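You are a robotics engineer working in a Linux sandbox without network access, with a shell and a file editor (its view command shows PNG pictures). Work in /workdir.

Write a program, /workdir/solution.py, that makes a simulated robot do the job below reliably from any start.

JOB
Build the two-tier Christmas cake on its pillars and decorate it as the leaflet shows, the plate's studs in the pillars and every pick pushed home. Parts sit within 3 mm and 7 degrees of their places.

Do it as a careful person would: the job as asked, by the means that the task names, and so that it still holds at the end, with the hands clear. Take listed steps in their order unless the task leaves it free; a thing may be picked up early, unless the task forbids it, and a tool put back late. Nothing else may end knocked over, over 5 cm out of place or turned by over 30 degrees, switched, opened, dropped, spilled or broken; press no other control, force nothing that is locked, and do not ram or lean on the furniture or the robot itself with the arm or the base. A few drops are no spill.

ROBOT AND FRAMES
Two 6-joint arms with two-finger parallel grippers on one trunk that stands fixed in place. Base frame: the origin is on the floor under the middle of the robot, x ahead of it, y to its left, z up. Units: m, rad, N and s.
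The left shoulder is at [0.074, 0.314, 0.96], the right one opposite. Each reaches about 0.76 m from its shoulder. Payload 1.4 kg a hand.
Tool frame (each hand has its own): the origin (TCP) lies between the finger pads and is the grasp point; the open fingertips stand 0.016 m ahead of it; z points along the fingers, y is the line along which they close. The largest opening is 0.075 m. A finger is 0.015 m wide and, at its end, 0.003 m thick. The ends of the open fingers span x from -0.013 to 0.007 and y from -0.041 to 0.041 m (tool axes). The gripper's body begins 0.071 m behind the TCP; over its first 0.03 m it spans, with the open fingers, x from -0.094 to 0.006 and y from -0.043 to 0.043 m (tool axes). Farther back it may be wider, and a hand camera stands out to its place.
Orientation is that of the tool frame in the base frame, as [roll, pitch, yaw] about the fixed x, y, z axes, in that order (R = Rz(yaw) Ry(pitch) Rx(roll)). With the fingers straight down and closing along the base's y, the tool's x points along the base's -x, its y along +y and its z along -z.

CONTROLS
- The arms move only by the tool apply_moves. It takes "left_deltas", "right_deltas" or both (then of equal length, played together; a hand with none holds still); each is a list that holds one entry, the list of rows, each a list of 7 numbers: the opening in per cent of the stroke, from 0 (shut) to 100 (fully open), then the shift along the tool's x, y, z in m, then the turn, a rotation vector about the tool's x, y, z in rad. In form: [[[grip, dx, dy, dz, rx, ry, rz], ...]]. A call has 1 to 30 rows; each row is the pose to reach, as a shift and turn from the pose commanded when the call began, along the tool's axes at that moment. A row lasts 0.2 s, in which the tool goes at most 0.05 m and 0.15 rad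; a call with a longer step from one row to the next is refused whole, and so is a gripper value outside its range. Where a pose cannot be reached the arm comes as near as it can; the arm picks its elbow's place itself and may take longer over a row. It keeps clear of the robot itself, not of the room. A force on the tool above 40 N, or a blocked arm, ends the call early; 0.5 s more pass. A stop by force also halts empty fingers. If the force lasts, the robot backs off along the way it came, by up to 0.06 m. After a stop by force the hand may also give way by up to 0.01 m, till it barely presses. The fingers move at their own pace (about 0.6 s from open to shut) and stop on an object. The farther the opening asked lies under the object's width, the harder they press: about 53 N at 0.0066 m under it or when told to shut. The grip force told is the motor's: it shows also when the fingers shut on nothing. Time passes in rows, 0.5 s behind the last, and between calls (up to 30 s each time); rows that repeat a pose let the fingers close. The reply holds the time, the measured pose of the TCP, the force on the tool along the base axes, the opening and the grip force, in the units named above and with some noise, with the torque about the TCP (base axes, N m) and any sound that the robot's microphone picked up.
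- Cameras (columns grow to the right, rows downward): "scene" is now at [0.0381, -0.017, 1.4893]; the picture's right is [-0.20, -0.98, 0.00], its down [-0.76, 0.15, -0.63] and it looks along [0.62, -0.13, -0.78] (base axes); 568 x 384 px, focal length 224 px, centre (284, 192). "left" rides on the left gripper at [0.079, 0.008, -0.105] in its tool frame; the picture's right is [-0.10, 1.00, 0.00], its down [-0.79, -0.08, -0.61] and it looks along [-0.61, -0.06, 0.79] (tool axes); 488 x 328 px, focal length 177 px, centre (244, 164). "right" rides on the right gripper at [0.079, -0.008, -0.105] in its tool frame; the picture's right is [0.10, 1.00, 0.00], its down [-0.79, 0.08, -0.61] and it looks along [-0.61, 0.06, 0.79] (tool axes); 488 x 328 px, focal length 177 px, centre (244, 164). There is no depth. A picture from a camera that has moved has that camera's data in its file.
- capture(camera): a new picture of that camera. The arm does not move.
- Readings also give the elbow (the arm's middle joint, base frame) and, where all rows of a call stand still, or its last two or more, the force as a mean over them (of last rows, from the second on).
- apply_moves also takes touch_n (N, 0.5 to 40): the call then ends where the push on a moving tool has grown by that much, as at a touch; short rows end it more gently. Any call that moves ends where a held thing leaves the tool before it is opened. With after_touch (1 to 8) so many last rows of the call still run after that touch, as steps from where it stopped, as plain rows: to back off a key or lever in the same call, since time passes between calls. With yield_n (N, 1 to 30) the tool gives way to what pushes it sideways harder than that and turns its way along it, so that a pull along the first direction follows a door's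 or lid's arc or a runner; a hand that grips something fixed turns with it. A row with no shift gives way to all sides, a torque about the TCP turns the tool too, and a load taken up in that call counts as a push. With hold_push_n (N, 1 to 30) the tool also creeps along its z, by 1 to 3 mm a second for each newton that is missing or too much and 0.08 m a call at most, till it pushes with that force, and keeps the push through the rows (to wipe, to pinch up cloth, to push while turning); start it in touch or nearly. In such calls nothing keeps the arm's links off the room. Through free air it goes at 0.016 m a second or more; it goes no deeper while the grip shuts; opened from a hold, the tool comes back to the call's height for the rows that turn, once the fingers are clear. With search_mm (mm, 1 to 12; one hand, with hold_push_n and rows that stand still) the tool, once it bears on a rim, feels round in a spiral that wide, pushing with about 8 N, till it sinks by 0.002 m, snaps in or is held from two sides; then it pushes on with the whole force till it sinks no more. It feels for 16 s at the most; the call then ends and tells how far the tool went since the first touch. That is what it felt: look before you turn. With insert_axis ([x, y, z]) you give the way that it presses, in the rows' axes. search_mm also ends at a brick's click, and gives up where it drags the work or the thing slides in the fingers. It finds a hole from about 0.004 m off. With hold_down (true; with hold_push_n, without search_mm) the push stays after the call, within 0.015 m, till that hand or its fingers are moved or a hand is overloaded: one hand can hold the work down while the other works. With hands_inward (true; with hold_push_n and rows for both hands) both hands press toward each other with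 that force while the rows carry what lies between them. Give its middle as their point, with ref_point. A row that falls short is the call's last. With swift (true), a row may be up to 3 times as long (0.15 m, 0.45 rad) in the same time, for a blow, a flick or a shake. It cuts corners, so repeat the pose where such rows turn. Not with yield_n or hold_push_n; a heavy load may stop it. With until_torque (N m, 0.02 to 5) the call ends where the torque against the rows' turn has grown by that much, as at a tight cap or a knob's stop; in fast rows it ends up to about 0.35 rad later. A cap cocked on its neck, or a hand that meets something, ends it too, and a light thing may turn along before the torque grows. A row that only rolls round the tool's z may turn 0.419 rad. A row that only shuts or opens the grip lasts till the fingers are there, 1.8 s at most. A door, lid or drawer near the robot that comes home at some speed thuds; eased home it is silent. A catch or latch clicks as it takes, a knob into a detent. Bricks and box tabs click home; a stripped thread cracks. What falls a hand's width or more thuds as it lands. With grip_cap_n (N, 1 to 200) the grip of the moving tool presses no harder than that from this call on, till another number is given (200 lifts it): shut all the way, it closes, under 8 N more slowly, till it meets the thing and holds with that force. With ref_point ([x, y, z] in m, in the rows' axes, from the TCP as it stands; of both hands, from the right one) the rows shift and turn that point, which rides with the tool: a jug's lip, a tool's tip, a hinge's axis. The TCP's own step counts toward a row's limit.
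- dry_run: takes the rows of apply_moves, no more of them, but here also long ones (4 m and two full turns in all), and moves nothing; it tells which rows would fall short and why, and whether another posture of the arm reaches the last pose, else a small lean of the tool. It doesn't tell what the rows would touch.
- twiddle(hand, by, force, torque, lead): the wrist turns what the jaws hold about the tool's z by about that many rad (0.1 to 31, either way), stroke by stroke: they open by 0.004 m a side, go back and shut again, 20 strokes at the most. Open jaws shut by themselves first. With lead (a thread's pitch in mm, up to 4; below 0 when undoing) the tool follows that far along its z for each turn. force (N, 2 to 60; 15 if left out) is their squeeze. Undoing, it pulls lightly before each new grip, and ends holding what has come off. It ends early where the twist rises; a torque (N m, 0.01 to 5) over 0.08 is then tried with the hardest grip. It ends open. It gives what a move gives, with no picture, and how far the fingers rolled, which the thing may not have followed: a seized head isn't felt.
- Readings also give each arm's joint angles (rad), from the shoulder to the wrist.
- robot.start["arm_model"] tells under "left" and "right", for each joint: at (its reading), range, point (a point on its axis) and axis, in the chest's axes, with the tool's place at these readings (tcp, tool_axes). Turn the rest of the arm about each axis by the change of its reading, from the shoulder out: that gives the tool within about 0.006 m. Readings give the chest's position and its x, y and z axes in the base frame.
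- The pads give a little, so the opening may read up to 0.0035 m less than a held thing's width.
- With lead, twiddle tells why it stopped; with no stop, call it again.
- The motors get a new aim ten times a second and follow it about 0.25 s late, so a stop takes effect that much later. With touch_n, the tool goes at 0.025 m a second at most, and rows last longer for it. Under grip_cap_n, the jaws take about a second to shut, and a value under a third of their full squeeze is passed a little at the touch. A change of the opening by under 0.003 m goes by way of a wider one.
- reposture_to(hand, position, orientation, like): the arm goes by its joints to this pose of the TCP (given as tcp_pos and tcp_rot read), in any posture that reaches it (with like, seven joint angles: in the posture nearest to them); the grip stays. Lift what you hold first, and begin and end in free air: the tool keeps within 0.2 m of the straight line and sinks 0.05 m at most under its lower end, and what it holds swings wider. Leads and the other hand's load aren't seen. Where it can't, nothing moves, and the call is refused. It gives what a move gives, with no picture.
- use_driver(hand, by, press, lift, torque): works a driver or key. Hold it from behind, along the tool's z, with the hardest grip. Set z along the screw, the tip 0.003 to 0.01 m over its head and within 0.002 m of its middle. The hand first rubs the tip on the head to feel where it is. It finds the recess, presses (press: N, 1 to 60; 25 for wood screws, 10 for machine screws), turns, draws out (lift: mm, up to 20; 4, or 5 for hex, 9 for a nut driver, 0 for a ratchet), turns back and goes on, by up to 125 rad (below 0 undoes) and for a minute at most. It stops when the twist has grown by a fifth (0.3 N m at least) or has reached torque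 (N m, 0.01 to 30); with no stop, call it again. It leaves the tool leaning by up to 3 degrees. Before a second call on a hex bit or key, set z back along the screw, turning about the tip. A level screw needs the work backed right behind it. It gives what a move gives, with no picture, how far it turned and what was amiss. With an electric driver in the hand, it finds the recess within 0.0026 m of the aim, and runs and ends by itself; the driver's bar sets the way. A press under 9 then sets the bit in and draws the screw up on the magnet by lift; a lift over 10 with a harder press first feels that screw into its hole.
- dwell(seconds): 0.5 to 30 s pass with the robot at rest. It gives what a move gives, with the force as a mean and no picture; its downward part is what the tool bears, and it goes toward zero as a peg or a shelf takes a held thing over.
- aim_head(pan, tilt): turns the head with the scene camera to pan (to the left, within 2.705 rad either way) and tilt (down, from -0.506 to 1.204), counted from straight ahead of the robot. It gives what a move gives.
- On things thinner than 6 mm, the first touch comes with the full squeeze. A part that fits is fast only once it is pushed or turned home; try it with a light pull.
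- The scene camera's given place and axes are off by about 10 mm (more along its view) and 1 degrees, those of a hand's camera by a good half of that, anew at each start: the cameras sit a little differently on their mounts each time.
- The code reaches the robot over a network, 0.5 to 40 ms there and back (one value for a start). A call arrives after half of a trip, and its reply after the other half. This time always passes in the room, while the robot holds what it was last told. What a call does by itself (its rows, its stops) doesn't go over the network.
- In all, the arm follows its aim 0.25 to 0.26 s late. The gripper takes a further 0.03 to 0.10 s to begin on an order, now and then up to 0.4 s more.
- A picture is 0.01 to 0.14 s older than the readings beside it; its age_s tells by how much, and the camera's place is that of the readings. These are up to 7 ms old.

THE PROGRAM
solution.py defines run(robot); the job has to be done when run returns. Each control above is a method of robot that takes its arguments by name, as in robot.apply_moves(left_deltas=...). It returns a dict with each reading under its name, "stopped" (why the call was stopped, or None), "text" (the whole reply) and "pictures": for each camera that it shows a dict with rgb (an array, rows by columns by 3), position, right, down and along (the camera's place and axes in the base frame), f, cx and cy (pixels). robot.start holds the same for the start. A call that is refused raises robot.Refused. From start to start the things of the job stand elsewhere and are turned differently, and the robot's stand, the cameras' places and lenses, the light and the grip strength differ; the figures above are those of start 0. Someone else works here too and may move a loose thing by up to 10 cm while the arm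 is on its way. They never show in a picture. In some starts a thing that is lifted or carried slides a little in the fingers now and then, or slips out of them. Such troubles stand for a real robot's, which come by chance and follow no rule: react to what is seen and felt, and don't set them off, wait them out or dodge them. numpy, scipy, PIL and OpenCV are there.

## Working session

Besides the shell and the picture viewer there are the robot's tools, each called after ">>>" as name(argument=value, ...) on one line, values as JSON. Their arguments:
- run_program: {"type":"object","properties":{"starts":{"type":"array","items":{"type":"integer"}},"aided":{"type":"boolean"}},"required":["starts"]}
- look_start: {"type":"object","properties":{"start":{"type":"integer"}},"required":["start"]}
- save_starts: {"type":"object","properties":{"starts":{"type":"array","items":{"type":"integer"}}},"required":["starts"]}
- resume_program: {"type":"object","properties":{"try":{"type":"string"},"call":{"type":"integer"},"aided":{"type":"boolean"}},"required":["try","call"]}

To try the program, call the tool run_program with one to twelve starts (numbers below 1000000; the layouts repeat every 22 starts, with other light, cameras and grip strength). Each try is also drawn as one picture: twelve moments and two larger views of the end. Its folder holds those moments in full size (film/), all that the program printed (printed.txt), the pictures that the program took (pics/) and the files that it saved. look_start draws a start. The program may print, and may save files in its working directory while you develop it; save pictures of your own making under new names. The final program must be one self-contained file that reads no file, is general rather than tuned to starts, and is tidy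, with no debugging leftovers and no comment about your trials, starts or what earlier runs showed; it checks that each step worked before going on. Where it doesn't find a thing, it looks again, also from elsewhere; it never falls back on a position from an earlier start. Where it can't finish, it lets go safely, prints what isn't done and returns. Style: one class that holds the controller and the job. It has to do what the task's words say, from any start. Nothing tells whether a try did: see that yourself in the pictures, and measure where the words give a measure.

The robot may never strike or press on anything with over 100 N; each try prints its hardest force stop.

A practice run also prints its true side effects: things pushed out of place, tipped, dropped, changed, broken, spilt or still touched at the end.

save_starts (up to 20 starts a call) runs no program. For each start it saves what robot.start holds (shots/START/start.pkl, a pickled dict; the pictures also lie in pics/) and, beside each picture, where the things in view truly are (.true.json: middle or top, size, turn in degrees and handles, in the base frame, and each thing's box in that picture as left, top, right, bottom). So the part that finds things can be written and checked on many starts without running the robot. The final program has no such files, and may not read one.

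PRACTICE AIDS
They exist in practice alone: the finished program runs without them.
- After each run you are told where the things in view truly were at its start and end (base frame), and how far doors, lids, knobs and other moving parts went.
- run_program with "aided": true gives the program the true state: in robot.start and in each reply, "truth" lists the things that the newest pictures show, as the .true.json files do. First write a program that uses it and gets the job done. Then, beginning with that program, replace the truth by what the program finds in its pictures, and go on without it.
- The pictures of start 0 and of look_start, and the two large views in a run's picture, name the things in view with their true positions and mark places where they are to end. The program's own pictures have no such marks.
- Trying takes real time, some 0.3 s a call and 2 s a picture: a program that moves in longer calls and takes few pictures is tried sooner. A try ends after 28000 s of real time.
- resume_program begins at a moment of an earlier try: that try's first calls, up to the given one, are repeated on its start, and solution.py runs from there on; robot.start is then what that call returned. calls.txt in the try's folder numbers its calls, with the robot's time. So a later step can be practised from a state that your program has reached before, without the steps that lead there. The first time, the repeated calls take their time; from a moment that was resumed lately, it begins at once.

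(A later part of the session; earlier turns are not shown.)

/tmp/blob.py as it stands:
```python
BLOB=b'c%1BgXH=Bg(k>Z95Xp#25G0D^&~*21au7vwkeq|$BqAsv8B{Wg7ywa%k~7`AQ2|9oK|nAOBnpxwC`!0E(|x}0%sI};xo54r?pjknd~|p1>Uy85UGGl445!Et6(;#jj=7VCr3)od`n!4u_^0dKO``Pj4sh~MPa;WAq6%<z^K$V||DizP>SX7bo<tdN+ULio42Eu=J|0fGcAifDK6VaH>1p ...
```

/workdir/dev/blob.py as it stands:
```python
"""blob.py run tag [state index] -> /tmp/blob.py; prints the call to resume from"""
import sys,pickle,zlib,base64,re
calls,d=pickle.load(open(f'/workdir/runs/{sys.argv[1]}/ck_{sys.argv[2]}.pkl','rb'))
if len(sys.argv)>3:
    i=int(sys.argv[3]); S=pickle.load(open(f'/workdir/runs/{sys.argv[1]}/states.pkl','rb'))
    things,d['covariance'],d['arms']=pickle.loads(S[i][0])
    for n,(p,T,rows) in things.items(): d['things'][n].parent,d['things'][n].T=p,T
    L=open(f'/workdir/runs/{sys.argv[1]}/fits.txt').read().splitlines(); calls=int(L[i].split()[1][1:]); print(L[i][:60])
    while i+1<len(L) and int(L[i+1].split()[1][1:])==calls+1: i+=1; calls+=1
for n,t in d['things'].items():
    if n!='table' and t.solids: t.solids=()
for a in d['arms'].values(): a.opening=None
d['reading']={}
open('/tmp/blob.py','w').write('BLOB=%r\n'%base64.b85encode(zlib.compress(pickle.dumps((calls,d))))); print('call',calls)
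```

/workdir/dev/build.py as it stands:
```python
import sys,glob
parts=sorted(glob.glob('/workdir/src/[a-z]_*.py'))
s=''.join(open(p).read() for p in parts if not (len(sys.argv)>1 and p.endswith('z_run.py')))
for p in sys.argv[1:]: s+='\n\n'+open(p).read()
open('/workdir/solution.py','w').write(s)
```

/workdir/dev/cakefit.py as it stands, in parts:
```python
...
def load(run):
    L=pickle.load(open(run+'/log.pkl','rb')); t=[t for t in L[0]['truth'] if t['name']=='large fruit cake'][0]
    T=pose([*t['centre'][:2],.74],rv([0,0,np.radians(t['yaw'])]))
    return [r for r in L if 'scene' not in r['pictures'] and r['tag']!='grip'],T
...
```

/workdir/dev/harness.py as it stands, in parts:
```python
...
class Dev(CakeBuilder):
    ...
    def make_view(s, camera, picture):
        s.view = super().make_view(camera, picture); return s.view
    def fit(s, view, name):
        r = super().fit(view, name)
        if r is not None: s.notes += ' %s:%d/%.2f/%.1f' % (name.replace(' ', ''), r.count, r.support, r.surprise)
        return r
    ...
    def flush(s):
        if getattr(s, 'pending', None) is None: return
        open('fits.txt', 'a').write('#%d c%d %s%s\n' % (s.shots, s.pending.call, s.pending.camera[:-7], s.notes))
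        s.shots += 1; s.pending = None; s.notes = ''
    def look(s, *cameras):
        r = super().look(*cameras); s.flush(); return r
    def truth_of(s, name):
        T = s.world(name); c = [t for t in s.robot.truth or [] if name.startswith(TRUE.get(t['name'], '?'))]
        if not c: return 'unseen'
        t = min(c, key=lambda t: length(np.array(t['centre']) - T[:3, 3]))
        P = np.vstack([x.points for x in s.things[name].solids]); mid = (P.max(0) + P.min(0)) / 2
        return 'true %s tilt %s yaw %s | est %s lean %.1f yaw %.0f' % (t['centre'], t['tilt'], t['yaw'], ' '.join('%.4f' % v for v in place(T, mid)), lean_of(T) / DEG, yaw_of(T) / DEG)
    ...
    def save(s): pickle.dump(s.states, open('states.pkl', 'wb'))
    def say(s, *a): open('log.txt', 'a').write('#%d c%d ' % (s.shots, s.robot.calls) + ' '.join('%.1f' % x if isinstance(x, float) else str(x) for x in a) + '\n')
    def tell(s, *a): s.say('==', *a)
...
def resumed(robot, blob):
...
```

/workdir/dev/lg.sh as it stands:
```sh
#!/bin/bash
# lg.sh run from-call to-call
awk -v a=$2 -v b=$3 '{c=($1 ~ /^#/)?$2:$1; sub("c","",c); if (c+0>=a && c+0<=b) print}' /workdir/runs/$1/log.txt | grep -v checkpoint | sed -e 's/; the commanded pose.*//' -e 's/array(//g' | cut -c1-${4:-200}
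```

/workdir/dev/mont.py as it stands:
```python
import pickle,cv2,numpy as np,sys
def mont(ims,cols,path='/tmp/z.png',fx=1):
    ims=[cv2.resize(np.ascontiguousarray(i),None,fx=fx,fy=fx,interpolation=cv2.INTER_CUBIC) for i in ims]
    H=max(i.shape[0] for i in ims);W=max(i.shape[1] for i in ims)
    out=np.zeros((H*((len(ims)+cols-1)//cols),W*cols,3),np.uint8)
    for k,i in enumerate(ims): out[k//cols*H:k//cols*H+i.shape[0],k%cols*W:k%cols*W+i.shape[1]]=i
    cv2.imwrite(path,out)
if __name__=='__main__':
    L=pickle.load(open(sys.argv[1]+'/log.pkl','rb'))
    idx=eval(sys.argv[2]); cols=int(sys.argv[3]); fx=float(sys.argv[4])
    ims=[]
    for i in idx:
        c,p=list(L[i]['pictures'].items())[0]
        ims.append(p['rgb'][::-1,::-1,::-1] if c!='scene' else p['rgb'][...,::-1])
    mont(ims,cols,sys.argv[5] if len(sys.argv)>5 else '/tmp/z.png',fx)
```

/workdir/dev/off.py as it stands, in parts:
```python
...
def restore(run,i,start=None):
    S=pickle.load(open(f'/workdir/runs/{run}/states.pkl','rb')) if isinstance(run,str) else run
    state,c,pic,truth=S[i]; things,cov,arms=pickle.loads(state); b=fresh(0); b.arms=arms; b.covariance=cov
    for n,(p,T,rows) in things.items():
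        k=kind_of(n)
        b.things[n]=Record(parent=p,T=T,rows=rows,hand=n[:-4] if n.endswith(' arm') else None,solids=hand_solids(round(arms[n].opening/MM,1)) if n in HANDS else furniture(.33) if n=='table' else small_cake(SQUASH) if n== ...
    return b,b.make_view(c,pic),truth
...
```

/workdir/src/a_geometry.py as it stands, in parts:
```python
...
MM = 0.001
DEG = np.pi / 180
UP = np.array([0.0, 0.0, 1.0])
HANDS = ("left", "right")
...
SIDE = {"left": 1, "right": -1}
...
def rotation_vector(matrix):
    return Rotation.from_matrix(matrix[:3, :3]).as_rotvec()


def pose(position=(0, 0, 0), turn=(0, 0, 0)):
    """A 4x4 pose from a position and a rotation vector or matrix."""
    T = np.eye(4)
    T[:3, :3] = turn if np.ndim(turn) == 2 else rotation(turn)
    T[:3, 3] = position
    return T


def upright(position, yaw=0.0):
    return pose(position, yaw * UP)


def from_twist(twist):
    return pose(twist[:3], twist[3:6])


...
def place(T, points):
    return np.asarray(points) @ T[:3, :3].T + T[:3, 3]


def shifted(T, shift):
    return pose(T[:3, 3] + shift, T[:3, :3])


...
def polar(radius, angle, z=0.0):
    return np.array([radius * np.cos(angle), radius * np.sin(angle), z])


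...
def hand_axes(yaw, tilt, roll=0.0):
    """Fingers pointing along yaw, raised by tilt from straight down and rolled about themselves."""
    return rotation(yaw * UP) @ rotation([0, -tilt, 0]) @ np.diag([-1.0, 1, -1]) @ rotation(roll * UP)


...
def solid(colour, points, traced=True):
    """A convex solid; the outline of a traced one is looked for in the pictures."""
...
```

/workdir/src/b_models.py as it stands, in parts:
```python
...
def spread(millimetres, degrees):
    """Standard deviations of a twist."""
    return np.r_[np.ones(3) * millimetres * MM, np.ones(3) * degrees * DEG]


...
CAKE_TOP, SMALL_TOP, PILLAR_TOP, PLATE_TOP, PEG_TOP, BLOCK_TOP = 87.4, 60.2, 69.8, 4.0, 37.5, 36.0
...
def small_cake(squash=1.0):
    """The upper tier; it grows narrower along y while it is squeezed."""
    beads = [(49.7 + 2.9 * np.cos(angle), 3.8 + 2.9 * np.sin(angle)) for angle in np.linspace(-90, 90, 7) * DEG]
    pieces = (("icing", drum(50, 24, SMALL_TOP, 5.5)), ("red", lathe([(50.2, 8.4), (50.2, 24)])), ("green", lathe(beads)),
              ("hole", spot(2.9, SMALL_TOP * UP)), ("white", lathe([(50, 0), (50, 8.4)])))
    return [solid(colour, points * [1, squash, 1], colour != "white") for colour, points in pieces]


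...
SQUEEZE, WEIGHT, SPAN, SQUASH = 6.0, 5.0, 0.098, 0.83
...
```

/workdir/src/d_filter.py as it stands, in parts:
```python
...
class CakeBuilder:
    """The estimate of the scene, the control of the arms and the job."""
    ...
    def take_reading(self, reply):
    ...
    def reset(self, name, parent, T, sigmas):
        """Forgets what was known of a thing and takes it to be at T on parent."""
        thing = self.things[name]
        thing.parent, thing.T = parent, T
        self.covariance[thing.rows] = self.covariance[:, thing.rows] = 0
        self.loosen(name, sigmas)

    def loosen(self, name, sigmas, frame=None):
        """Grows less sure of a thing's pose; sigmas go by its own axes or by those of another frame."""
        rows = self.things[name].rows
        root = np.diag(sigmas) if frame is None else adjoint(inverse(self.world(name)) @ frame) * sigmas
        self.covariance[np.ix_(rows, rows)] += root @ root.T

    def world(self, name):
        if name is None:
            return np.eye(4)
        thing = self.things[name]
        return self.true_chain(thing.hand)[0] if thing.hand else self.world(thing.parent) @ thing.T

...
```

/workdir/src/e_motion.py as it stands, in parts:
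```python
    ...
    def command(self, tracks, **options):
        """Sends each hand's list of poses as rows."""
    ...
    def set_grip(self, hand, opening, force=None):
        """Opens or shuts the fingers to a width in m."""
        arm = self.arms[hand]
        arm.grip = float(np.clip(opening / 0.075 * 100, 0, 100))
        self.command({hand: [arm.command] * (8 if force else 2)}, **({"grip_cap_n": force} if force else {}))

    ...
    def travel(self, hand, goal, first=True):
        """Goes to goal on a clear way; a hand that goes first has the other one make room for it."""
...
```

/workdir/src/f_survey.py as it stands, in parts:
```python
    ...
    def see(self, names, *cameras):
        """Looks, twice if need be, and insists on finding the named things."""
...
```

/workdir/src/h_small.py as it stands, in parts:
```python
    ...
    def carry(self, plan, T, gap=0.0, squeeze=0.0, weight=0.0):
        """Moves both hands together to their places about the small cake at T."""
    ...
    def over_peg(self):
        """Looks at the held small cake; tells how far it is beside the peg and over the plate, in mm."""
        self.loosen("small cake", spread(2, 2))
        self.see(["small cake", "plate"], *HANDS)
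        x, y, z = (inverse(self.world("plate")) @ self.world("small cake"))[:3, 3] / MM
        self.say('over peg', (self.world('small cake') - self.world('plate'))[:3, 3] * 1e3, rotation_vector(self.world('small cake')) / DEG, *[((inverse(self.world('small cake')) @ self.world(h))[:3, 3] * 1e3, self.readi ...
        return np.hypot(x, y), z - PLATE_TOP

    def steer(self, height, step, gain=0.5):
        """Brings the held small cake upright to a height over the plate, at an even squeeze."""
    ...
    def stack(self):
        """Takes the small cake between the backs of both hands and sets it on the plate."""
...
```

```bash
cd /workdir; cat > /tmp/v1.py <<'E'
class V(Dev):
    W=.066; DELTA=10*DEG
    def pinch(s,hand,tilt,gap=0.0):
        side=SIDE[hand]; yaw=-side*(np.pi/2-s.DELTA); axes=hand_axes(yaw,tilt)
        u=np.sqrt(.047**2-(s.W/2)**2)
        return pose(polar(-u,yaw,.030)+[0,side*gap,0]-axes@[-.0039,0,.016],axes)
    def go(s,plan,T,gap,sq=0.,w=0.):
        s.carry(plan,T,gap,sq,w); s.say('   gap',gap*1e3,'moments',*[np.array(s.reading[h+'_moment'])*100 for h in HANDS])

def run(robot):
    b=resumed(robot,BLOB); b.__class__=V; name='small cake'
    try:
        b.see([name],'right')
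        plan=Record(tilt=56*DEG,first=0*DEG,last=0)
        src=lambda: upright(b.world(name)[:3,3],plan.first)
        for hand in HANDS[::-1]:
            b.set_grip(hand,b.W)
            b.travel(hand,shifted(src(),0.06*UP)@b.pinch(hand,plan.tilt,0.04),False)
        start=src(); up=shifted(start,.07*UP)
        for gap in (.02,.01,.005,0,-.005,-.01,-.015,.02): b.go(plan,up,gap)
        b.go(plan,start,.02); b.look(*HANDS)
        for gap in (.01,.006,.003,0,-.003,-.006,-.009): b.go(plan,start,gap,1e-6); b.look('right'); b.say(b.truth_of(name))
        b.go(plan,start,.02)
    except Trouble as e:
        b.tell('GAVE UP',e)
    finally:
        b.flush(); b.save()
E
python3 dev/build.py dev/harness.py /tmp/blob.py /tmp/v1.py
```

```text
(no output)
```

>>> resume_program(try="032_start17", call=618, aided=true)

```text
start 17: the program ran to its end; ended at 903 s after 32 calls; force stops 0; side effects: none; picture: runs/036_start17/film.png
truly, at the start (base frame, m): large fruit cake middle [0.596, -0.071, 0.783], turned -83.0 degrees; cake pillar middle [0.622, 0.253, 0.817], turned -92.0 degrees; holly pick middle [0.474, 0.254, 0.773], turned -92.0 degrees; cake pillar middle [0.619, 0.193, 0.817], turned -92.0 degrees; holly pick middle [0.471, 0.196, 0.773], turned -52.0 degrees; cake pillar middle [0.617, 0.133, 0.817], turned -92.0 degrees; holly pick middle [0.467, 0.137, 0.773], turned -12.0 degrees; sugar fir tree middle [0.538, 0.226, 0.792], turned -92.0 degrees; separator plate middle [0.542, -0.444, 0.763], turned -88.0 degrees; small fruit cake middle [0.647, -0.292, 0.77], turned -81.0 degrees; snowflake topper middle [0.536, 0.156, 0.789], turned -92.0 degrees
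truly, at the end (base frame, m): large fruit cake middle [0.596, -0.071, 0.783], turned -83.0 degrees; cake pillar middle [0.576, -0.119, 0.825], turned -128.0 degrees; cake pillar middle [0.564, -0.029, 0.825], turned -112.0 degrees; holly pick middle [0.641, -0.125, 0.824], turned -73.0 degrees; holly pick middle [0.528, -0.076, 0.824], turned -2.0 degrees; separator plate middle [0.597, -0.07, 0.912], turned -83.0 degrees; small fruit cake middle [0.444, -0.223, 0.77], turned -85.0 degrees; pillar block middle [0.549, 0.196, 0.758], turned -92.0 degrees
```

```bash
cd /workdir; dev/lg.sh 036_start17 0 2000 280 | sed -e 's/carry \[[^]]*\] [^ ]* [^ ]*//' | tr '\n' ' ' | sed -e 's/#[0-9]* c[0-9]*  (/\n(/g; s/#[0-9]* c[0-9]* //g; s/| est[^(]*//g'
```

```text
([0.0, -0.1, 0.7]), [-2.2, 2.0, 0.5]) ([-1.1, 1.2, 1.8]), [2.7, -1.7, -1.8])    gap 20.0 moments [-7.0 -4.0 -1.0] [-4.0 4.0 0.0] 
([-0.1, -0.7, 0.0]), [-1.7, 2.4, 0.3]) ([-0.4, 0.4, -0.2]), [1.6, -1.9, -0.5])    gap 10.0 moments [1.0 -5.0 -6.0] [-3.0 5.0 1.0] 
([-0.3, 0.3, -0.1]), [-2.0, 3.4, 0.7]) ([-0.4, -0.4, -0.2]), [1.9, -2.3, -0.6])    gap 5.0 moments [-5.0 -6.0 -2.0] [2.0 -1.0 3.0] 
([1.0, -1.3, -0.1]), [-1.5, 2.3, 0.0]) ([-0.1, -0.3, -0.5]), [1.6, -2.1, -0.1])    gap 0.0 moments [2.0 4.0 -3.0] [-3.0 0.0 2.0] 
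([-1.0, 1.3, -1.0]), [-3.0, 3.1, 0.5]) ([0.2, 0.3, 0.1]), [0.6, 0.2, -1.3])    gap -5.0 moments [-7.0 -7.0 -2.0] [-3.0 0.0 2.0] 
([0.3, 0.4, 0.4]), [-3.0, 2.1, 0.1]) ([-0.2, 0.2, 0.4]), [1.3, -1.4, -0.4])    gap -10.0 moments [-1.0 -2.0 -6.0] [0.0 -4.0 -1.0] 
([0.3, -1.1, 0.3]), [0.4, 0.3, -0.2]) ([-0.0, -0.5, -0.1]), [1.7, -0.5, -0.5])    gap -15.0 moments [-1.0 -7.0 -3.0] [0.0 1.0 -2.0] 
([-0.2, 0.9, 2.8]), [2.0, -2.5, -0.7]) ([1.6, -2.5, -1.9]), [-1.2, 1.2, 0.4])    gap 20.0 moments [5.0 2.0 4.0] [0.0 0.0 1.0] 
([-1.0, 1.1, -2.6]), [0.0, -0.4, 0.9]) ([-1.2, 0.7, 0.6]), [0.9, 0.3, -0.2])    gap 20.0 moments [6.0 2.0 -3.0] [4.0 3.0 -1.0] 
([-0.4, -0.3, -2.5]), [-2.9, 2.4, 0.6]) ([1.8, 0.2, 0.3]), [-0.7, -0.3, 0.2])    gap 10.0 moments [-4.0 -3.0 1.0] [1.0 -3.0 2.0] true [0.44, -0.226, 0.77] tilt 0 yaw -83.0 ([-0.4, -0.9, -0.7]), [-1.6, 3.2, 1.2]) ([1.1, 0.2, 0.5]), [1.7, -1.1, -0.8])    gap 6.0 moments [-2.0 -6.0 -4.0] [5.0 2.0 1.0] true [0.44, -0.226, 0.77] tilt 0 yaw -83.0 ([0.7, -1.4, 1.0]), [-2.9, 3.7, 2.1]) ([0.6, 1.5, 1.4]), [0.6, -2.4, -0.2])    gap 3.0 moments [-7.0 -1.0 -6.0] [3.0 3.0 -4.0] true [0.44, -0.226, 0.77] tilt 0 yaw -83.0 ([0.6, -3.0, 2.0]), [-2.9, 4.6, 0.4]) ([-0.9, 3.1, 1.6]), [-1.5, -2.8, -0.2])    gap 0.0 moments [-4.0 -3.0 -4.0] [4.0 0.0 2.0] true [0.441, -0.224, 0.77] tilt 0 yaw -82.0 ([-0.1, -5.3, 4.1]), [-1.5, 4.9, 1.1]) ([-1.4, 4.7, 2.7]), [1.4, -4.3, -0.4])    gap -3.0 moments [1.0 2.0 0.0] [3.0 -3.0 -5.0] true [0.442, -0.224, 0.77] tilt 0 yaw -83.0 ([-1.2, -7.1, 5.4]), [-0.7, 5.3, 1.6]) ([-2.2, 6.2, 4.3]), [2.0, -5.3, -0.2])    gap -6.0 moments [-1.0 2.0 1.0] [0.0 1.0 -7.0] true [0.444, -0.223, 0.77] tilt 0 yaw -86.0 ([-0.5, -8.4, 6.3]), [0.4, 3.2, 2.1]) ([-3.3, 8.1, 4.9]), [-0.4, -4.4, 0.1])    gap -9.0 moments [4.0 2.0 4.0] [-8.0 -3.0 1.0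] true [0.445, -0.222, 0.77] tilt 0 yaw -85.0 ([0.7, -1.1, 3.0]), [2.2, -2.6, -1.3]) ([-0.5, -4.4, 1.4]), [-1.3, 1.5, 0.4])    gap 20.0 moments [3.0 4.0 6.0] [-3.0 -5.0 -4.0] 
```

```bash
cd /workdir; cat > /tmp/v1.py <<'E'
class V(Dev):
    def thread(s):
        global SPAN
        peg = PEG_TOP - PLATE_TOP
        s.over_peg()
        s.steer(peg + 11, 1.5)
        s.over_peg()
        for _ in range(3):
            s.steer(peg + 4, 1)
            if s.over_peg()[0] < 1.5: break
        s.steer(peg - 4, 1.5, 0.35); s.over_peg()
        for k in range(8):
            s.command({h: [shifted(s.arms[h].command, [0, SIDE[h]*.002, 0])]*3 for h in HANDS})
            s.robot.capture(camera='left'); s.say('open', k, (s.world('left')-s.world('right'))[1,3]*1e3, *[s.reading[h+'_force'] for h in HANDS], s.truth_of('small cake'))
        s.command({h: [shifted(s.arms[h].command, [0, SIDE[h]*.02, 0])]*3 for h in HANDS})
        s.look(*HANDS); s.say(s.truth_of('small cake'))
        raise KeyError

def run(robot):
    b=resumed(robot,BLOB); b.__class__=V; name='small cake'
    try:
        b.see([name],'right')
        b.stack()
    except (Trouble, KeyError) as e:
        b.tell('GAVE UP',e)
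    finally:
        b.flush(); b.save()
E
python3 dev/build.py dev/harness.py /tmp/blob.py /tmp/v1.py
```

```text
(no output)
```

>>> resume_program(try="032_start17", call=618, aided=true)

```text
start 17: the program ran to its end; ended at 904 s after 55 calls; force stops 0; side effects: none; picture: runs/037_start17/film.png
truly, at the start (base frame, m): large fruit cake middle [0.596, -0.071, 0.783], turned -83.0 degrees; cake pillar middle [0.622, 0.253, 0.817], turned -92.0 degrees; holly pick middle [0.474, 0.254, 0.773], turned -92.0 degrees; cake pillar middle [0.619, 0.193, 0.817], turned -92.0 degrees; holly pick middle [0.471, 0.196, 0.773], turned -52.0 degrees; cake pillar middle [0.617, 0.133, 0.817], turned -92.0 degrees; holly pick middle [0.467, 0.137, 0.773], turned -12.0 degrees; sugar fir tree middle [0.538, 0.226, 0.792], turned -92.0 degrees; separator plate middle [0.542, -0.444, 0.763], turned -88.0 degrees; small fruit cake middle [0.647, -0.292, 0.77], turned -81.0 degrees; snowflake topper middle [0.536, 0.156, 0.789], turned -92.0 degrees
truly, at the end (base frame, m): large fruit cake middle [0.596, -0.071, 0.783], turned -83.0 degrees; cake pillar middle [0.576, -0.119, 0.825], turned -127.0 degrees; cake pillar middle [0.564, -0.029, 0.825], turned -112.0 degrees; holly pick middle [0.641, -0.125, 0.824], turned -73.0 degrees; holly pick middle [0.528, -0.076, 0.824], turned -2.0 degrees; separator plate middle [0.596, -0.072, 0.912], turned -82.0 degrees; small fruit cake middle [0.596, -0.072, 0.932], turned -71.0 degrees; snowflake topper middle [0.536, 0.156, 0.789], turned -92.0 degrees; pillar block middle [0.549, 0.196, 0.758], turned -92.0 degrees; two-tier fruitcake leaflet middle [0.898, 0.07, 0.873], turned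 -98.0 degrees
```

```bash
cd /workdir; dev/lg.sh 037_start17 630 2000 280
```

```text
#5 c630 carry [437.5 -231.4 740.3] 0.0 0.0 ([0.8, 0.7, -1.5]), [-1.7, 4.2, 1.5]) ([-0.4, -0.3, -0.3]), [0.5, -0.1, -0.1])
#5 c631 carry [437.5 -231.4 740.3] 0 6.0 ([1.6, 8.0, -8.2]), [-1.0, 9.1, 3.3]) ([-2.4, -2.6, -2.3]), [-2.4, -5.8, 3.5])
#5 c632 carry [437.5 -231.4 765.3] 0 6.0 ([1.8, 8.3, -6.2]), [0.5, 4.9, -2.8]) ([-2.0, -4.1, -2.0]), [0.5, -4.8, -4.0])
#7 c634 true [0.443, -0.227, 0.789] tilt 2 yaw -82.0 | est 0.4415 -0.2312 0.7898 lean 3.3 yaw -4
#7 c635 carry [437.5 -231.4 957.8] 0 6.0 ([2.2, 3.3, -10.5]), [-2.7, 9.5, -4.7]) ([-4.7, -2.3, -4.0]), [-0.5, -4.2, -3.5])
#7 c636 carry [598.1 -78.0 957.8] 0 6.0 ([2.4, 6.9, -6.3]), [-4.1, 7.4, -4.1]) ([0.2, -8.4, -5.5]), [-3.8, -7.4, -2.1])
#9 c638 over peg [2.8 -0.4 53.5] [-1.5 -0.6 -2.1] ([-4.2, 47.2, 42.4]), [-4.1, 7.4, -4.1]) ([0.6, -46.5, 41.5]), [-3.8, -7.4, -2.1]) true [0.599, -0.069, 0.981] tilt 1 yaw -74.0 | est 0.6004 -0.0776 0.9819 lean 1.6 yaw -2 884.2
#11 c644 over peg [-2.6 1.8 42.4] [0.6 0.9 -0.2] ([-2.8, 47.6, 44.9]), [3.6, 2.7, -1.2]) ([-1.3, -47.9, 44.1]), [2.7, -3.0, -0.8]) true [0.595, -0.069, 0.969] tilt 1 yaw -74.0 | est 0.5957 -0.0764 0.9708 lean 1.1 yaw -0 887.8
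#13 c649 over peg [-0.0 -1.0 36.9] [-0.5 -1.5 0.8] ([-1.4, 47.9, 45.6]), [3.3, 2.0, -1.2]) ([-1.5, -48.7, 46.4]), [1.6, -5.3, -3.0]) true [0.597, -0.071, 0.964] tilt 3 yaw -75.0 | est 0.5971 -0.0785 0.9652 lean 1.6 yaw 1 890.3
#15 c654 over peg [2.2 0.2 32.2] [1.5 -5.8 0.9] ([1.2, 48.3, 51.5]), [-2.6, 6.2, -2.2]) ([1.0, -48.0, 54.2]), [0.1, -4.0, -1.1]) true [0.597, -0.071, 0.96] tilt 6 yaw -76.0 | est 0.5972 -0.0783 0.9604 lean 6.0 yaw 1 893.1
#15 c656 open 0 95.9 [1.6, 1.5, 0.1] [-0.4, -2.4, -0.5] true [0.597, -0.071, 0.96] tilt 5 yaw -75.0 | est 0.5984 -0.0777 0.9614 lean 6.5 yaw 1
#15 c658 open 1 96.3 [3.3, 1.0, 0.7] [-1.5, -3.1, -1.0] true [0.598, -0.071, 0.959] tilt 3 yaw -74.0 | est 0.5994 -0.0772 0.9624 lean 6.9 yaw 1
#15 c660 open 2 96.4 [4.1, 0.0, 1.2] [1.2, -1.4, 0.6] true [0.598, -0.071, 0.959] tilt 2 yaw -75.0 | est 0.5993 -0.0774 0.9628 lean 7.0 yaw 1
#15 c662 open 3 96.6 [3.6, -0.5, 1.1] [2.3, -2.3, -1.0] true [0.598, -0.071, 0.959] tilt 2 yaw -74.0 | est 0.5990 -0.0774 0.9635 lean 7.1 yaw 2
#15 c664 open 4 98.9 [3.8, -0.9, 0.1] [0.1, -1.1, -1.7] true [0.598, -0.07, 0.959] tilt 2 yaw -74.0 | est 0.5990 -0.0786 0.9638 lean 7.2 yaw 2
#15 c666 open 5 99.4 [3.9, -1.0, 0.0] [4.3, 0.2, 0.3] true [0.598, -0.071, 0.959] tilt 2 yaw -74.0 | est 0.5990 -0.0788 0.9638 lean 7.4 yaw 2
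#15 c668 open 6 103.3 [4.2, -0.1, -1.3] [1.3, -0.8, -2.1] true [0.596, -0.071, 0.946] tilt 7 yaw -73.0 | est 0.5985 -0.0811 0.9629 lean 7.2 yaw 2
#15 c670 open 7 96.2 [3.3, -1.7, 0.3] [2.0, 0.8, 0.0] true [0.596, -0.072, 0.932] tilt 0 yaw -71.0 | est 0.5998 -0.0777 0.9687 lean 8.7 yaw 3
#17 c673 true [0.596, -0.072, 0.932] tilt 0 yaw -71.0 | est 0.5990 -0.0937 0.9698 lean 9.1 yaw 2
#17 c673 == GAVE UP 
```

```bash
cd /workdir; cat > /tmp/v1.py <<'E'
class V(Dev):
    W=.034; DELTA=8*DEG
    def pinch(s,hand,tilt,gap=0.0):
        side=SIDE[hand]; yaw=-side*(np.pi/2-s.DELTA); axes=hand_axes(yaw,tilt)
        u=np.sqrt(.045**2-(s.W/2)**2)
        return pose(polar(-u,yaw,.032)+[0,side*gap,0]-axes@[-.0039,0,.016],axes)
    def note(s,tag):
        s.robot.capture(camera='left'); L,R=[place(s.world(h),[-.0039,0,.016])*1e3 for h in HANDS]
        s.say(tag,L,R,'sep',L[1]-R[1],s.truth_of('small cake'),s.reading['time'])

def run(robot):
    b=resumed(robot,BLOB); b.__class__=V; name='small cake'
    try:
        b.see([name],'right')
        plan=Record(tilt=56*DEG,first=0*DEG,last=0)
        src=lambda: upright(b.world(name)[:3,3],plan.first)
        for hand in HANDS[::-1]:
            b.set_grip(hand,b.W)
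            b.travel(hand,shifted(src(),0.06*UP)@b.pinch(hand,plan.tilt,0.04),False)
            b.see([name],hand)
        b.carry(plan,src(),0.025); b.see([name],*HANDS)
        start=src()
        b.carry(plan,start,0.012); b.note('near')
        b.carry(plan,start,0,6.0); b.note('squeezed')
        b.carry(plan,shifted(start,.025*UP),0,6.0,5.0); b.note('lifted'); b.look(*HANDS)
        b.take_reading(b.robot.dwell(seconds=10)); b.note('dwelt')
        b.carry(plan,shifted(start,.04*UP),0,6.0,5.0); b.note('up')
        b.carry(plan,shifted(start,.025*UP),0,6.0,5.0); b.note('down')
        b.carry(plan,shifted(start,.012*UP),0,6.0,2.0); b.note('down')
        b.carry(plan,shifted(start,.012*UP),0.03); b.note('free')
    except Trouble as e:
        b.tell('GAVE UP',e)
    finally:
        b.flush(); b.save()
E
python3 dev/build.py dev/harness.py /tmp/blob.py /tmp/v1.py
```

```text
(no output)
```

>>> resume_program(try="032_start17", call=618, aided=true)

```text
start 17: the program ran to its end; ended at 837 s after 2 calls; force stops 0; side effects: none; picture: runs/038_start17/film.png
truly, at the start (base frame, m): large fruit cake middle [0.596, -0.071, 0.783], turned -83.0 degrees; cake pillar middle [0.622, 0.253, 0.817], turned -92.0 degrees; holly pick middle [0.474, 0.254, 0.773], turned -92.0 degrees; cake pillar middle [0.619, 0.193, 0.817], turned -92.0 degrees; holly pick middle [0.471, 0.196, 0.773], turned -52.0 degrees; cake pillar middle [0.617, 0.133, 0.817], turned -92.0 degrees; holly pick middle [0.467, 0.137, 0.773], turned -12.0 degrees; sugar fir tree middle [0.538, 0.226, 0.792], turned -92.0 degrees; separator plate middle [0.542, -0.444, 0.763], turned -88.0 degrees; small fruit cake middle [0.647, -0.292, 0.77], turned -81.0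 degrees; snowflake topper middle [0.536, 0.156, 0.789], turned -92.0 degrees
truly, at the end (base frame, m): large fruit cake middle [0.596, -0.071, 0.783], turned -83.0 degrees; cake pillar middle [0.576, -0.119, 0.825], turned -128.0 degrees; cake pillar middle [0.564, -0.029, 0.825], turned -112.0 degrees; cake pillar middle [0.647, -0.064, 0.825], turned -107.0 degrees; holly pick middle [0.528, -0.076, 0.824], turned -2.0 degrees; sugar fir tree middle [0.597, -0.071, 0.843], turned -123.0 degrees; separator plate middle [0.597, -0.07, 0.912], turned -83.0 degrees; small fruit cake middle [0.44, -0.226, 0.77], turned -83.0 degrees; snowflake topper middle [0.536, 0.156, 0.789], turned -92.0 degrees
```

```bash
cd /workdir; r=$(ls runs | tail -1); echo $r; dev/lg.sh $r 0 2000 200 | sed -e 's/| est.*yaw [-0-9]*//'
```

```text
038_start17
#1 c620 == GAVE UP the right hand cannot reach that far
```

```bash
cd /workdir; sed -i 's/W=.034; DELTA=8\*DEG/W=.038; DELTA=13*DEG/; s/b.pinch(hand,plan.tilt,0.04)/b.pinch(hand,plan.tilt,0.025)/; s/src(),0.025); b.see/src(),0.02); b.see/; s/,0.03); b.note/,0.025); b.note/' /tmp/v1.py; python3 dev/build.py dev/harness.py /tmp/blob.py /tmp/v1.py
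```

```text
(no output)
```

>>> resume_program(try="032_start17", call=618, aided=true)

```text
start 17: the program ran to its end; ended at 893 s after 30 calls; force stops 0; side effects: none; picture: runs/039_start17/film.png
truly, at the start (base frame, m): large fruit cake middle [0.596, -0.071, 0.783], turned -83.0 degrees; cake pillar middle [0.622, 0.253, 0.817], turned -92.0 degrees; holly pick middle [0.474, 0.254, 0.773], turned -92.0 degrees; cake pillar middle [0.619, 0.193, 0.817], turned -92.0 degrees; holly pick middle [0.471, 0.196, 0.773], turned -52.0 degrees; cake pillar middle [0.617, 0.133, 0.817], turned -92.0 degrees; holly pick middle [0.467, 0.137, 0.773], turned -12.0 degrees; sugar fir tree middle [0.538, 0.226, 0.792], turned -92.0 degrees; separator plate middle [0.542, -0.444, 0.763], turned -88.0 degrees; small fruit cake middle [0.647, -0.292, 0.77], turned -81.0 degrees; snowflake topper middle [0.536, 0.156, 0.789], turned -92.0 degrees
truly, at the end (base frame, m): large fruit cake middle [0.596, -0.071, 0.783], turned -83.0 degrees; cake pillar middle [0.576, -0.119, 0.825], turned -128.0 degrees; cake pillar middle [0.564, -0.029, 0.825], turned -112.0 degrees; holly pick middle [0.641, -0.125, 0.824], turned -73.0 degrees; cake pillar middle [0.647, -0.064, 0.825], turned -107.0 degrees; holly pick middle [0.528, -0.076, 0.824], turned -2.0 degrees; separator plate middle [0.597, -0.07, 0.912], turned -83.0 degrees; small fruit cake middle [0.441, -0.225, 0.77], turned -86.0 degrees; pillar block middle [0.549, 0.196, 0.758], turned -92.0 degrees
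```

```bash
cd /workdir; r=$(ls runs | tail -1); echo $r; dev/lg.sh $r 0 2000 200 | sed -e 's/| est.*yaw [-0-9]*//'
```

```text
039_start17
#3 c628 carry [437.8 -232.3 740.3] 0.0 0.0 ([-1.3, 0.9, -2.6]), [-2.1, 1.6, 0.4]) ([1.8, 0.1, 2.1]), [-0.7, -0.3, 0.9])
#5 c631 carry [438.0 -232.1 740.3] 0.0 0.0 ([-0.6, 0.4, -2.1]), [-2.4, 1.5, 1.4]) ([2.5, -1.4, 1.6]), [2.3, -2.1, -0.7])
#5 c632 near [429.3 -180.8 774.6] [426.3 -282.5 770.7] sep 101.7 true [0.44, -0.226, 0.77] tilt 0 yaw -83.0  865.0
#5 c633 carry [438.0 -232.1 740.3] 0 6.0 ([1.1, 4.1, -5.6]), [-2.2, 10.1, 3.7]) ([1.9, -3.7, -1.5]), [0.9, -8.8, 2.1])
#5 c634 squeezed [427.6 -196.6 778.1] [426.8 -268.1 774.0] sep 71.5 true [0.443, -0.226, 0.77] tilt 0 yaw -86.0  867.8
#5 c635 carry [438.0 -232.1 765.3] 0 6.0 ([0.7, 5.0, -2.8]), [1.5, 5.4, -3.6]) ([1.8, -3.8, -0.9]), [1.4, -6.0, -4.1])
#5 c636 lifted [428.0 -197.5 800.3] [426.7 -268.0 798.4] sep 70.5 true [0.442, -0.226, 0.791] tilt 3 yaw -86.0  870.8
#7 c640 dwelt [428.1 -197.6 801.4] [428.2 -270.1 799.3] sep 72.5 true [0.442, -0.226, 0.792] tilt 3 yaw -86.0  881.8
#7 c641 carry [438.0 -232.1 780.3] 0 6.0 ([1.3, 4.2, -1.7]), [2.1, 3.6, -3.0]) ([2.5, -3.1, -0.6]), [0.5, -6.6, -3.0])
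#7 c642 up [427.5 -196.7 814.1] [426.2 -268.7 813.0] sep 72.1 true [0.441, -0.226, 0.805] tilt 4 yaw -87.0  884.6
#7 c643 carry [438.0 -232.1 765.3] 0 6.0 ([0.6, 4.5, -5.6]), [-0.5, 6.3, -0.7]) ([0.7, -3.1, -2.0]), [-0.2, -5.9, -0.2])
#7 c644 down [428.2 -196.9 803.0] [428.0 -268.7 799.4] sep 71.8 true [0.443, -0.225, 0.794] tilt 1 yaw -86.0  887.5
#7 c645 carry [438.0 -232.1 752.3] 0 6.0 ([2.0, 3.1, -2.1]), [-1.2, 6.1, -1.0]) ([2.7, -3.4, -0.2]), [-0.4, -5.3, -1.1])
#7 c646 down [426.7 -195.5 786.4] [425.9 -268.4 784.5] sep 72.9 true [0.441, -0.224, 0.777] tilt 2 yaw -86.0  890.5
#7 c647 carry [438.0 -232.1 752.3] 0.0 0.0 ([0.5, -0.2, 2.9]), [2.2, -1.6, -1.9]) ([2.5, -3.5, -1.0]), [1.0, -0.7, 0.8])
#7 c648 free [428.4 -167.1 781.3] [426.1 -293.3 785.5] sep 126.2 true [0.441, -0.225, 0.77] tilt 0 yaw -86.0  893.4
```

```bash
cd /workdir; cat > /tmp/a.py <<'E'
exec(open('/workdir/dev/off.py').read())
S=pickle.load(open('runs/039_start17/states.pkl','rb'))
print([(i,s[1]) for i,s in enumerate(S)])
base=small_cake
for sx in (1.0,1.03,1.06):
  for sz in (1.0,1.03):
    for sy in (.76,.82,.88):
        b,v,t=restore(S,5); b.__class__=Dev; b.notes=''
        b.things['small cake'].solids=[solid(x.colour,x.points/MM*[sx,sy,sz],x.traced) for x in small_cake()]
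        L,R=[place(b.world(h),[-.0039,0,.016]) for h in HANDS]
        b.reset('small cake',None,pose((L+R)/2+[.012,0,-.038]),spread(5,3))
        out=[]
        for i in (5,6,5,6):
            v=CakeBuilder.make_view(b,S[i][1],S[i][2]); 
            if i==5 or i==6: b.loosen('small cake',spread(6,3))
            r=b.fit(v,'small cake'); T=b.world('small cake')@from_twist(r.twist); b.things['small cake'].T=T
            out.append('%.2f %s %s'%(r.support,(T[:3,3]-(L+R)/2)*1e3,rotation_vector(T)/DEG))
        print(sx,sz,sy,' | '.join(out[2:]))
E
python3 /tmp/a.py
```

```text
[(0, 'right'), (1, 'right'), (2, 'left'), (3, 'left'), (4, 'right'), (5, 'left'), (6, 'right')]
1.0 1.0 0.76 0.90 [13.4 -2.5 -30.4] [-3.9 0.6 -4.4] | 0.86 [11.4 0.1 -36.7] [-2.1 1.8 7.3]
1.0 1.0 0.82 0.90 [13.3 -4.5 -30.3] [-3.7 0.5 -2.0] | 0.85 [11.2 1.5 -36.8] [-2.3 1.7 6.9]
1.0 1.0 0.88 0.90 [13.3 -6.7 -30.2] [-3.4 0.4 2.8] | 0.81 [11.6 4.3 -36.8] [-2.1 1.5 4.7]
1.0 1.03 0.76 0.92 [12.9 -5.8 -30.8] [-4.4 0.4 10.7] | 0.86 [11.2 2.7 -37.5] [-2.2 1.6 0.7]
1.0 1.03 0.82 0.88 [13.3 -7.3 -30.8] [-3.9 0.4 8.5] | 0.84 [10.9 5.4 -37.6] [-2.4 1.4 -2.0]
1.0 1.03 0.88 0.86 [13.8 -9.3 -30.9] [-3.2 0.2 10.4] | 0.78 [10.9 6.8 -37.7] [-2.6 1.6 1.3]
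1.03 1.0 0.76 0.77 [15.1 -2.2 -29.6] [-5.1 0.0 1.6] | 0.85 [12.4 1.2 -36.7] [-1.8 2.1 14.8]
1.03 1.0 0.82 0.79 [10.0 -5.3 -29.3] [-4.9 0.7 18.2] | 0.86 [12.3 2.9 -36.9] [-2.0 2.0 15.7]
1.03 1.0 0.88 0.90 [14.4 -8.0 -30.3] [-3.4 0.4 -12.6] | 0.78 [9.2 5.5 -36.7] [-2.1 1.4 -6.7]
1.03 1.03 0.76 0.91 [14.4 -7.1 -31.3] [-3.9 0.7 -5.0] | 0.85 [12.5 4.5 -37.7] [-2.2 1.9 7.2]
1.03 1.03 0.82 0.92 [14.4 -9.4 -31.1] [-3.8 0.6 -2.2] | 0.64 [18.0 4.7 -36.9] [-1.4 0.9 3.9]
1.03 1.03 0.88 0.90 [14.4 -11.3 -31.0] [-3.6 0.4 1.0] | 0.85 [12.1 7.8 -37.8] [-2.4 1.7 6.4]
1.06 1.0 0.76 0.78 [7.5 -4.1 -28.7] [-6.1 0.6 24.1] | 0.82 [13.2 2.3 -36.8] [-1.7 2.4 19.5]
1.06 1.0 0.82 0.79 [9.0 -6.0 -29.3] [-4.9 0.9 13.9] | 0.84 [13.1 4.1 -37.0] [-2.0 2.3 21.3]
1.06 1.0 0.88 0.69 [16.8 -7.2 -28.9] [-4.8 -0.5 10.2] | 0.84 [13.0 6.1 -37.1] [-2.1 2.2 23.4]
1.06 1.03 0.76 0.81 [15.5 -8.0 -31.8] [-3.3 1.0 -12.6] | 0.85 [13.6 5.5 -37.6] [-1.8 2.1 13.7]
1.06 1.03 0.82 0.83 [12.9 -12.4 -31.7] [-3.0 -0.1 30.7] | 0.79 [16.9 7.8 -38.3] [-2.4 2.4 28.8]
1.06 1.03 0.88 0.81 [11.9 -12.1 -30.3] [-4.5 0.7 16.2] | 0.86 [13.2 9.3 -37.9] [-2.2 2.0 16.1]
```

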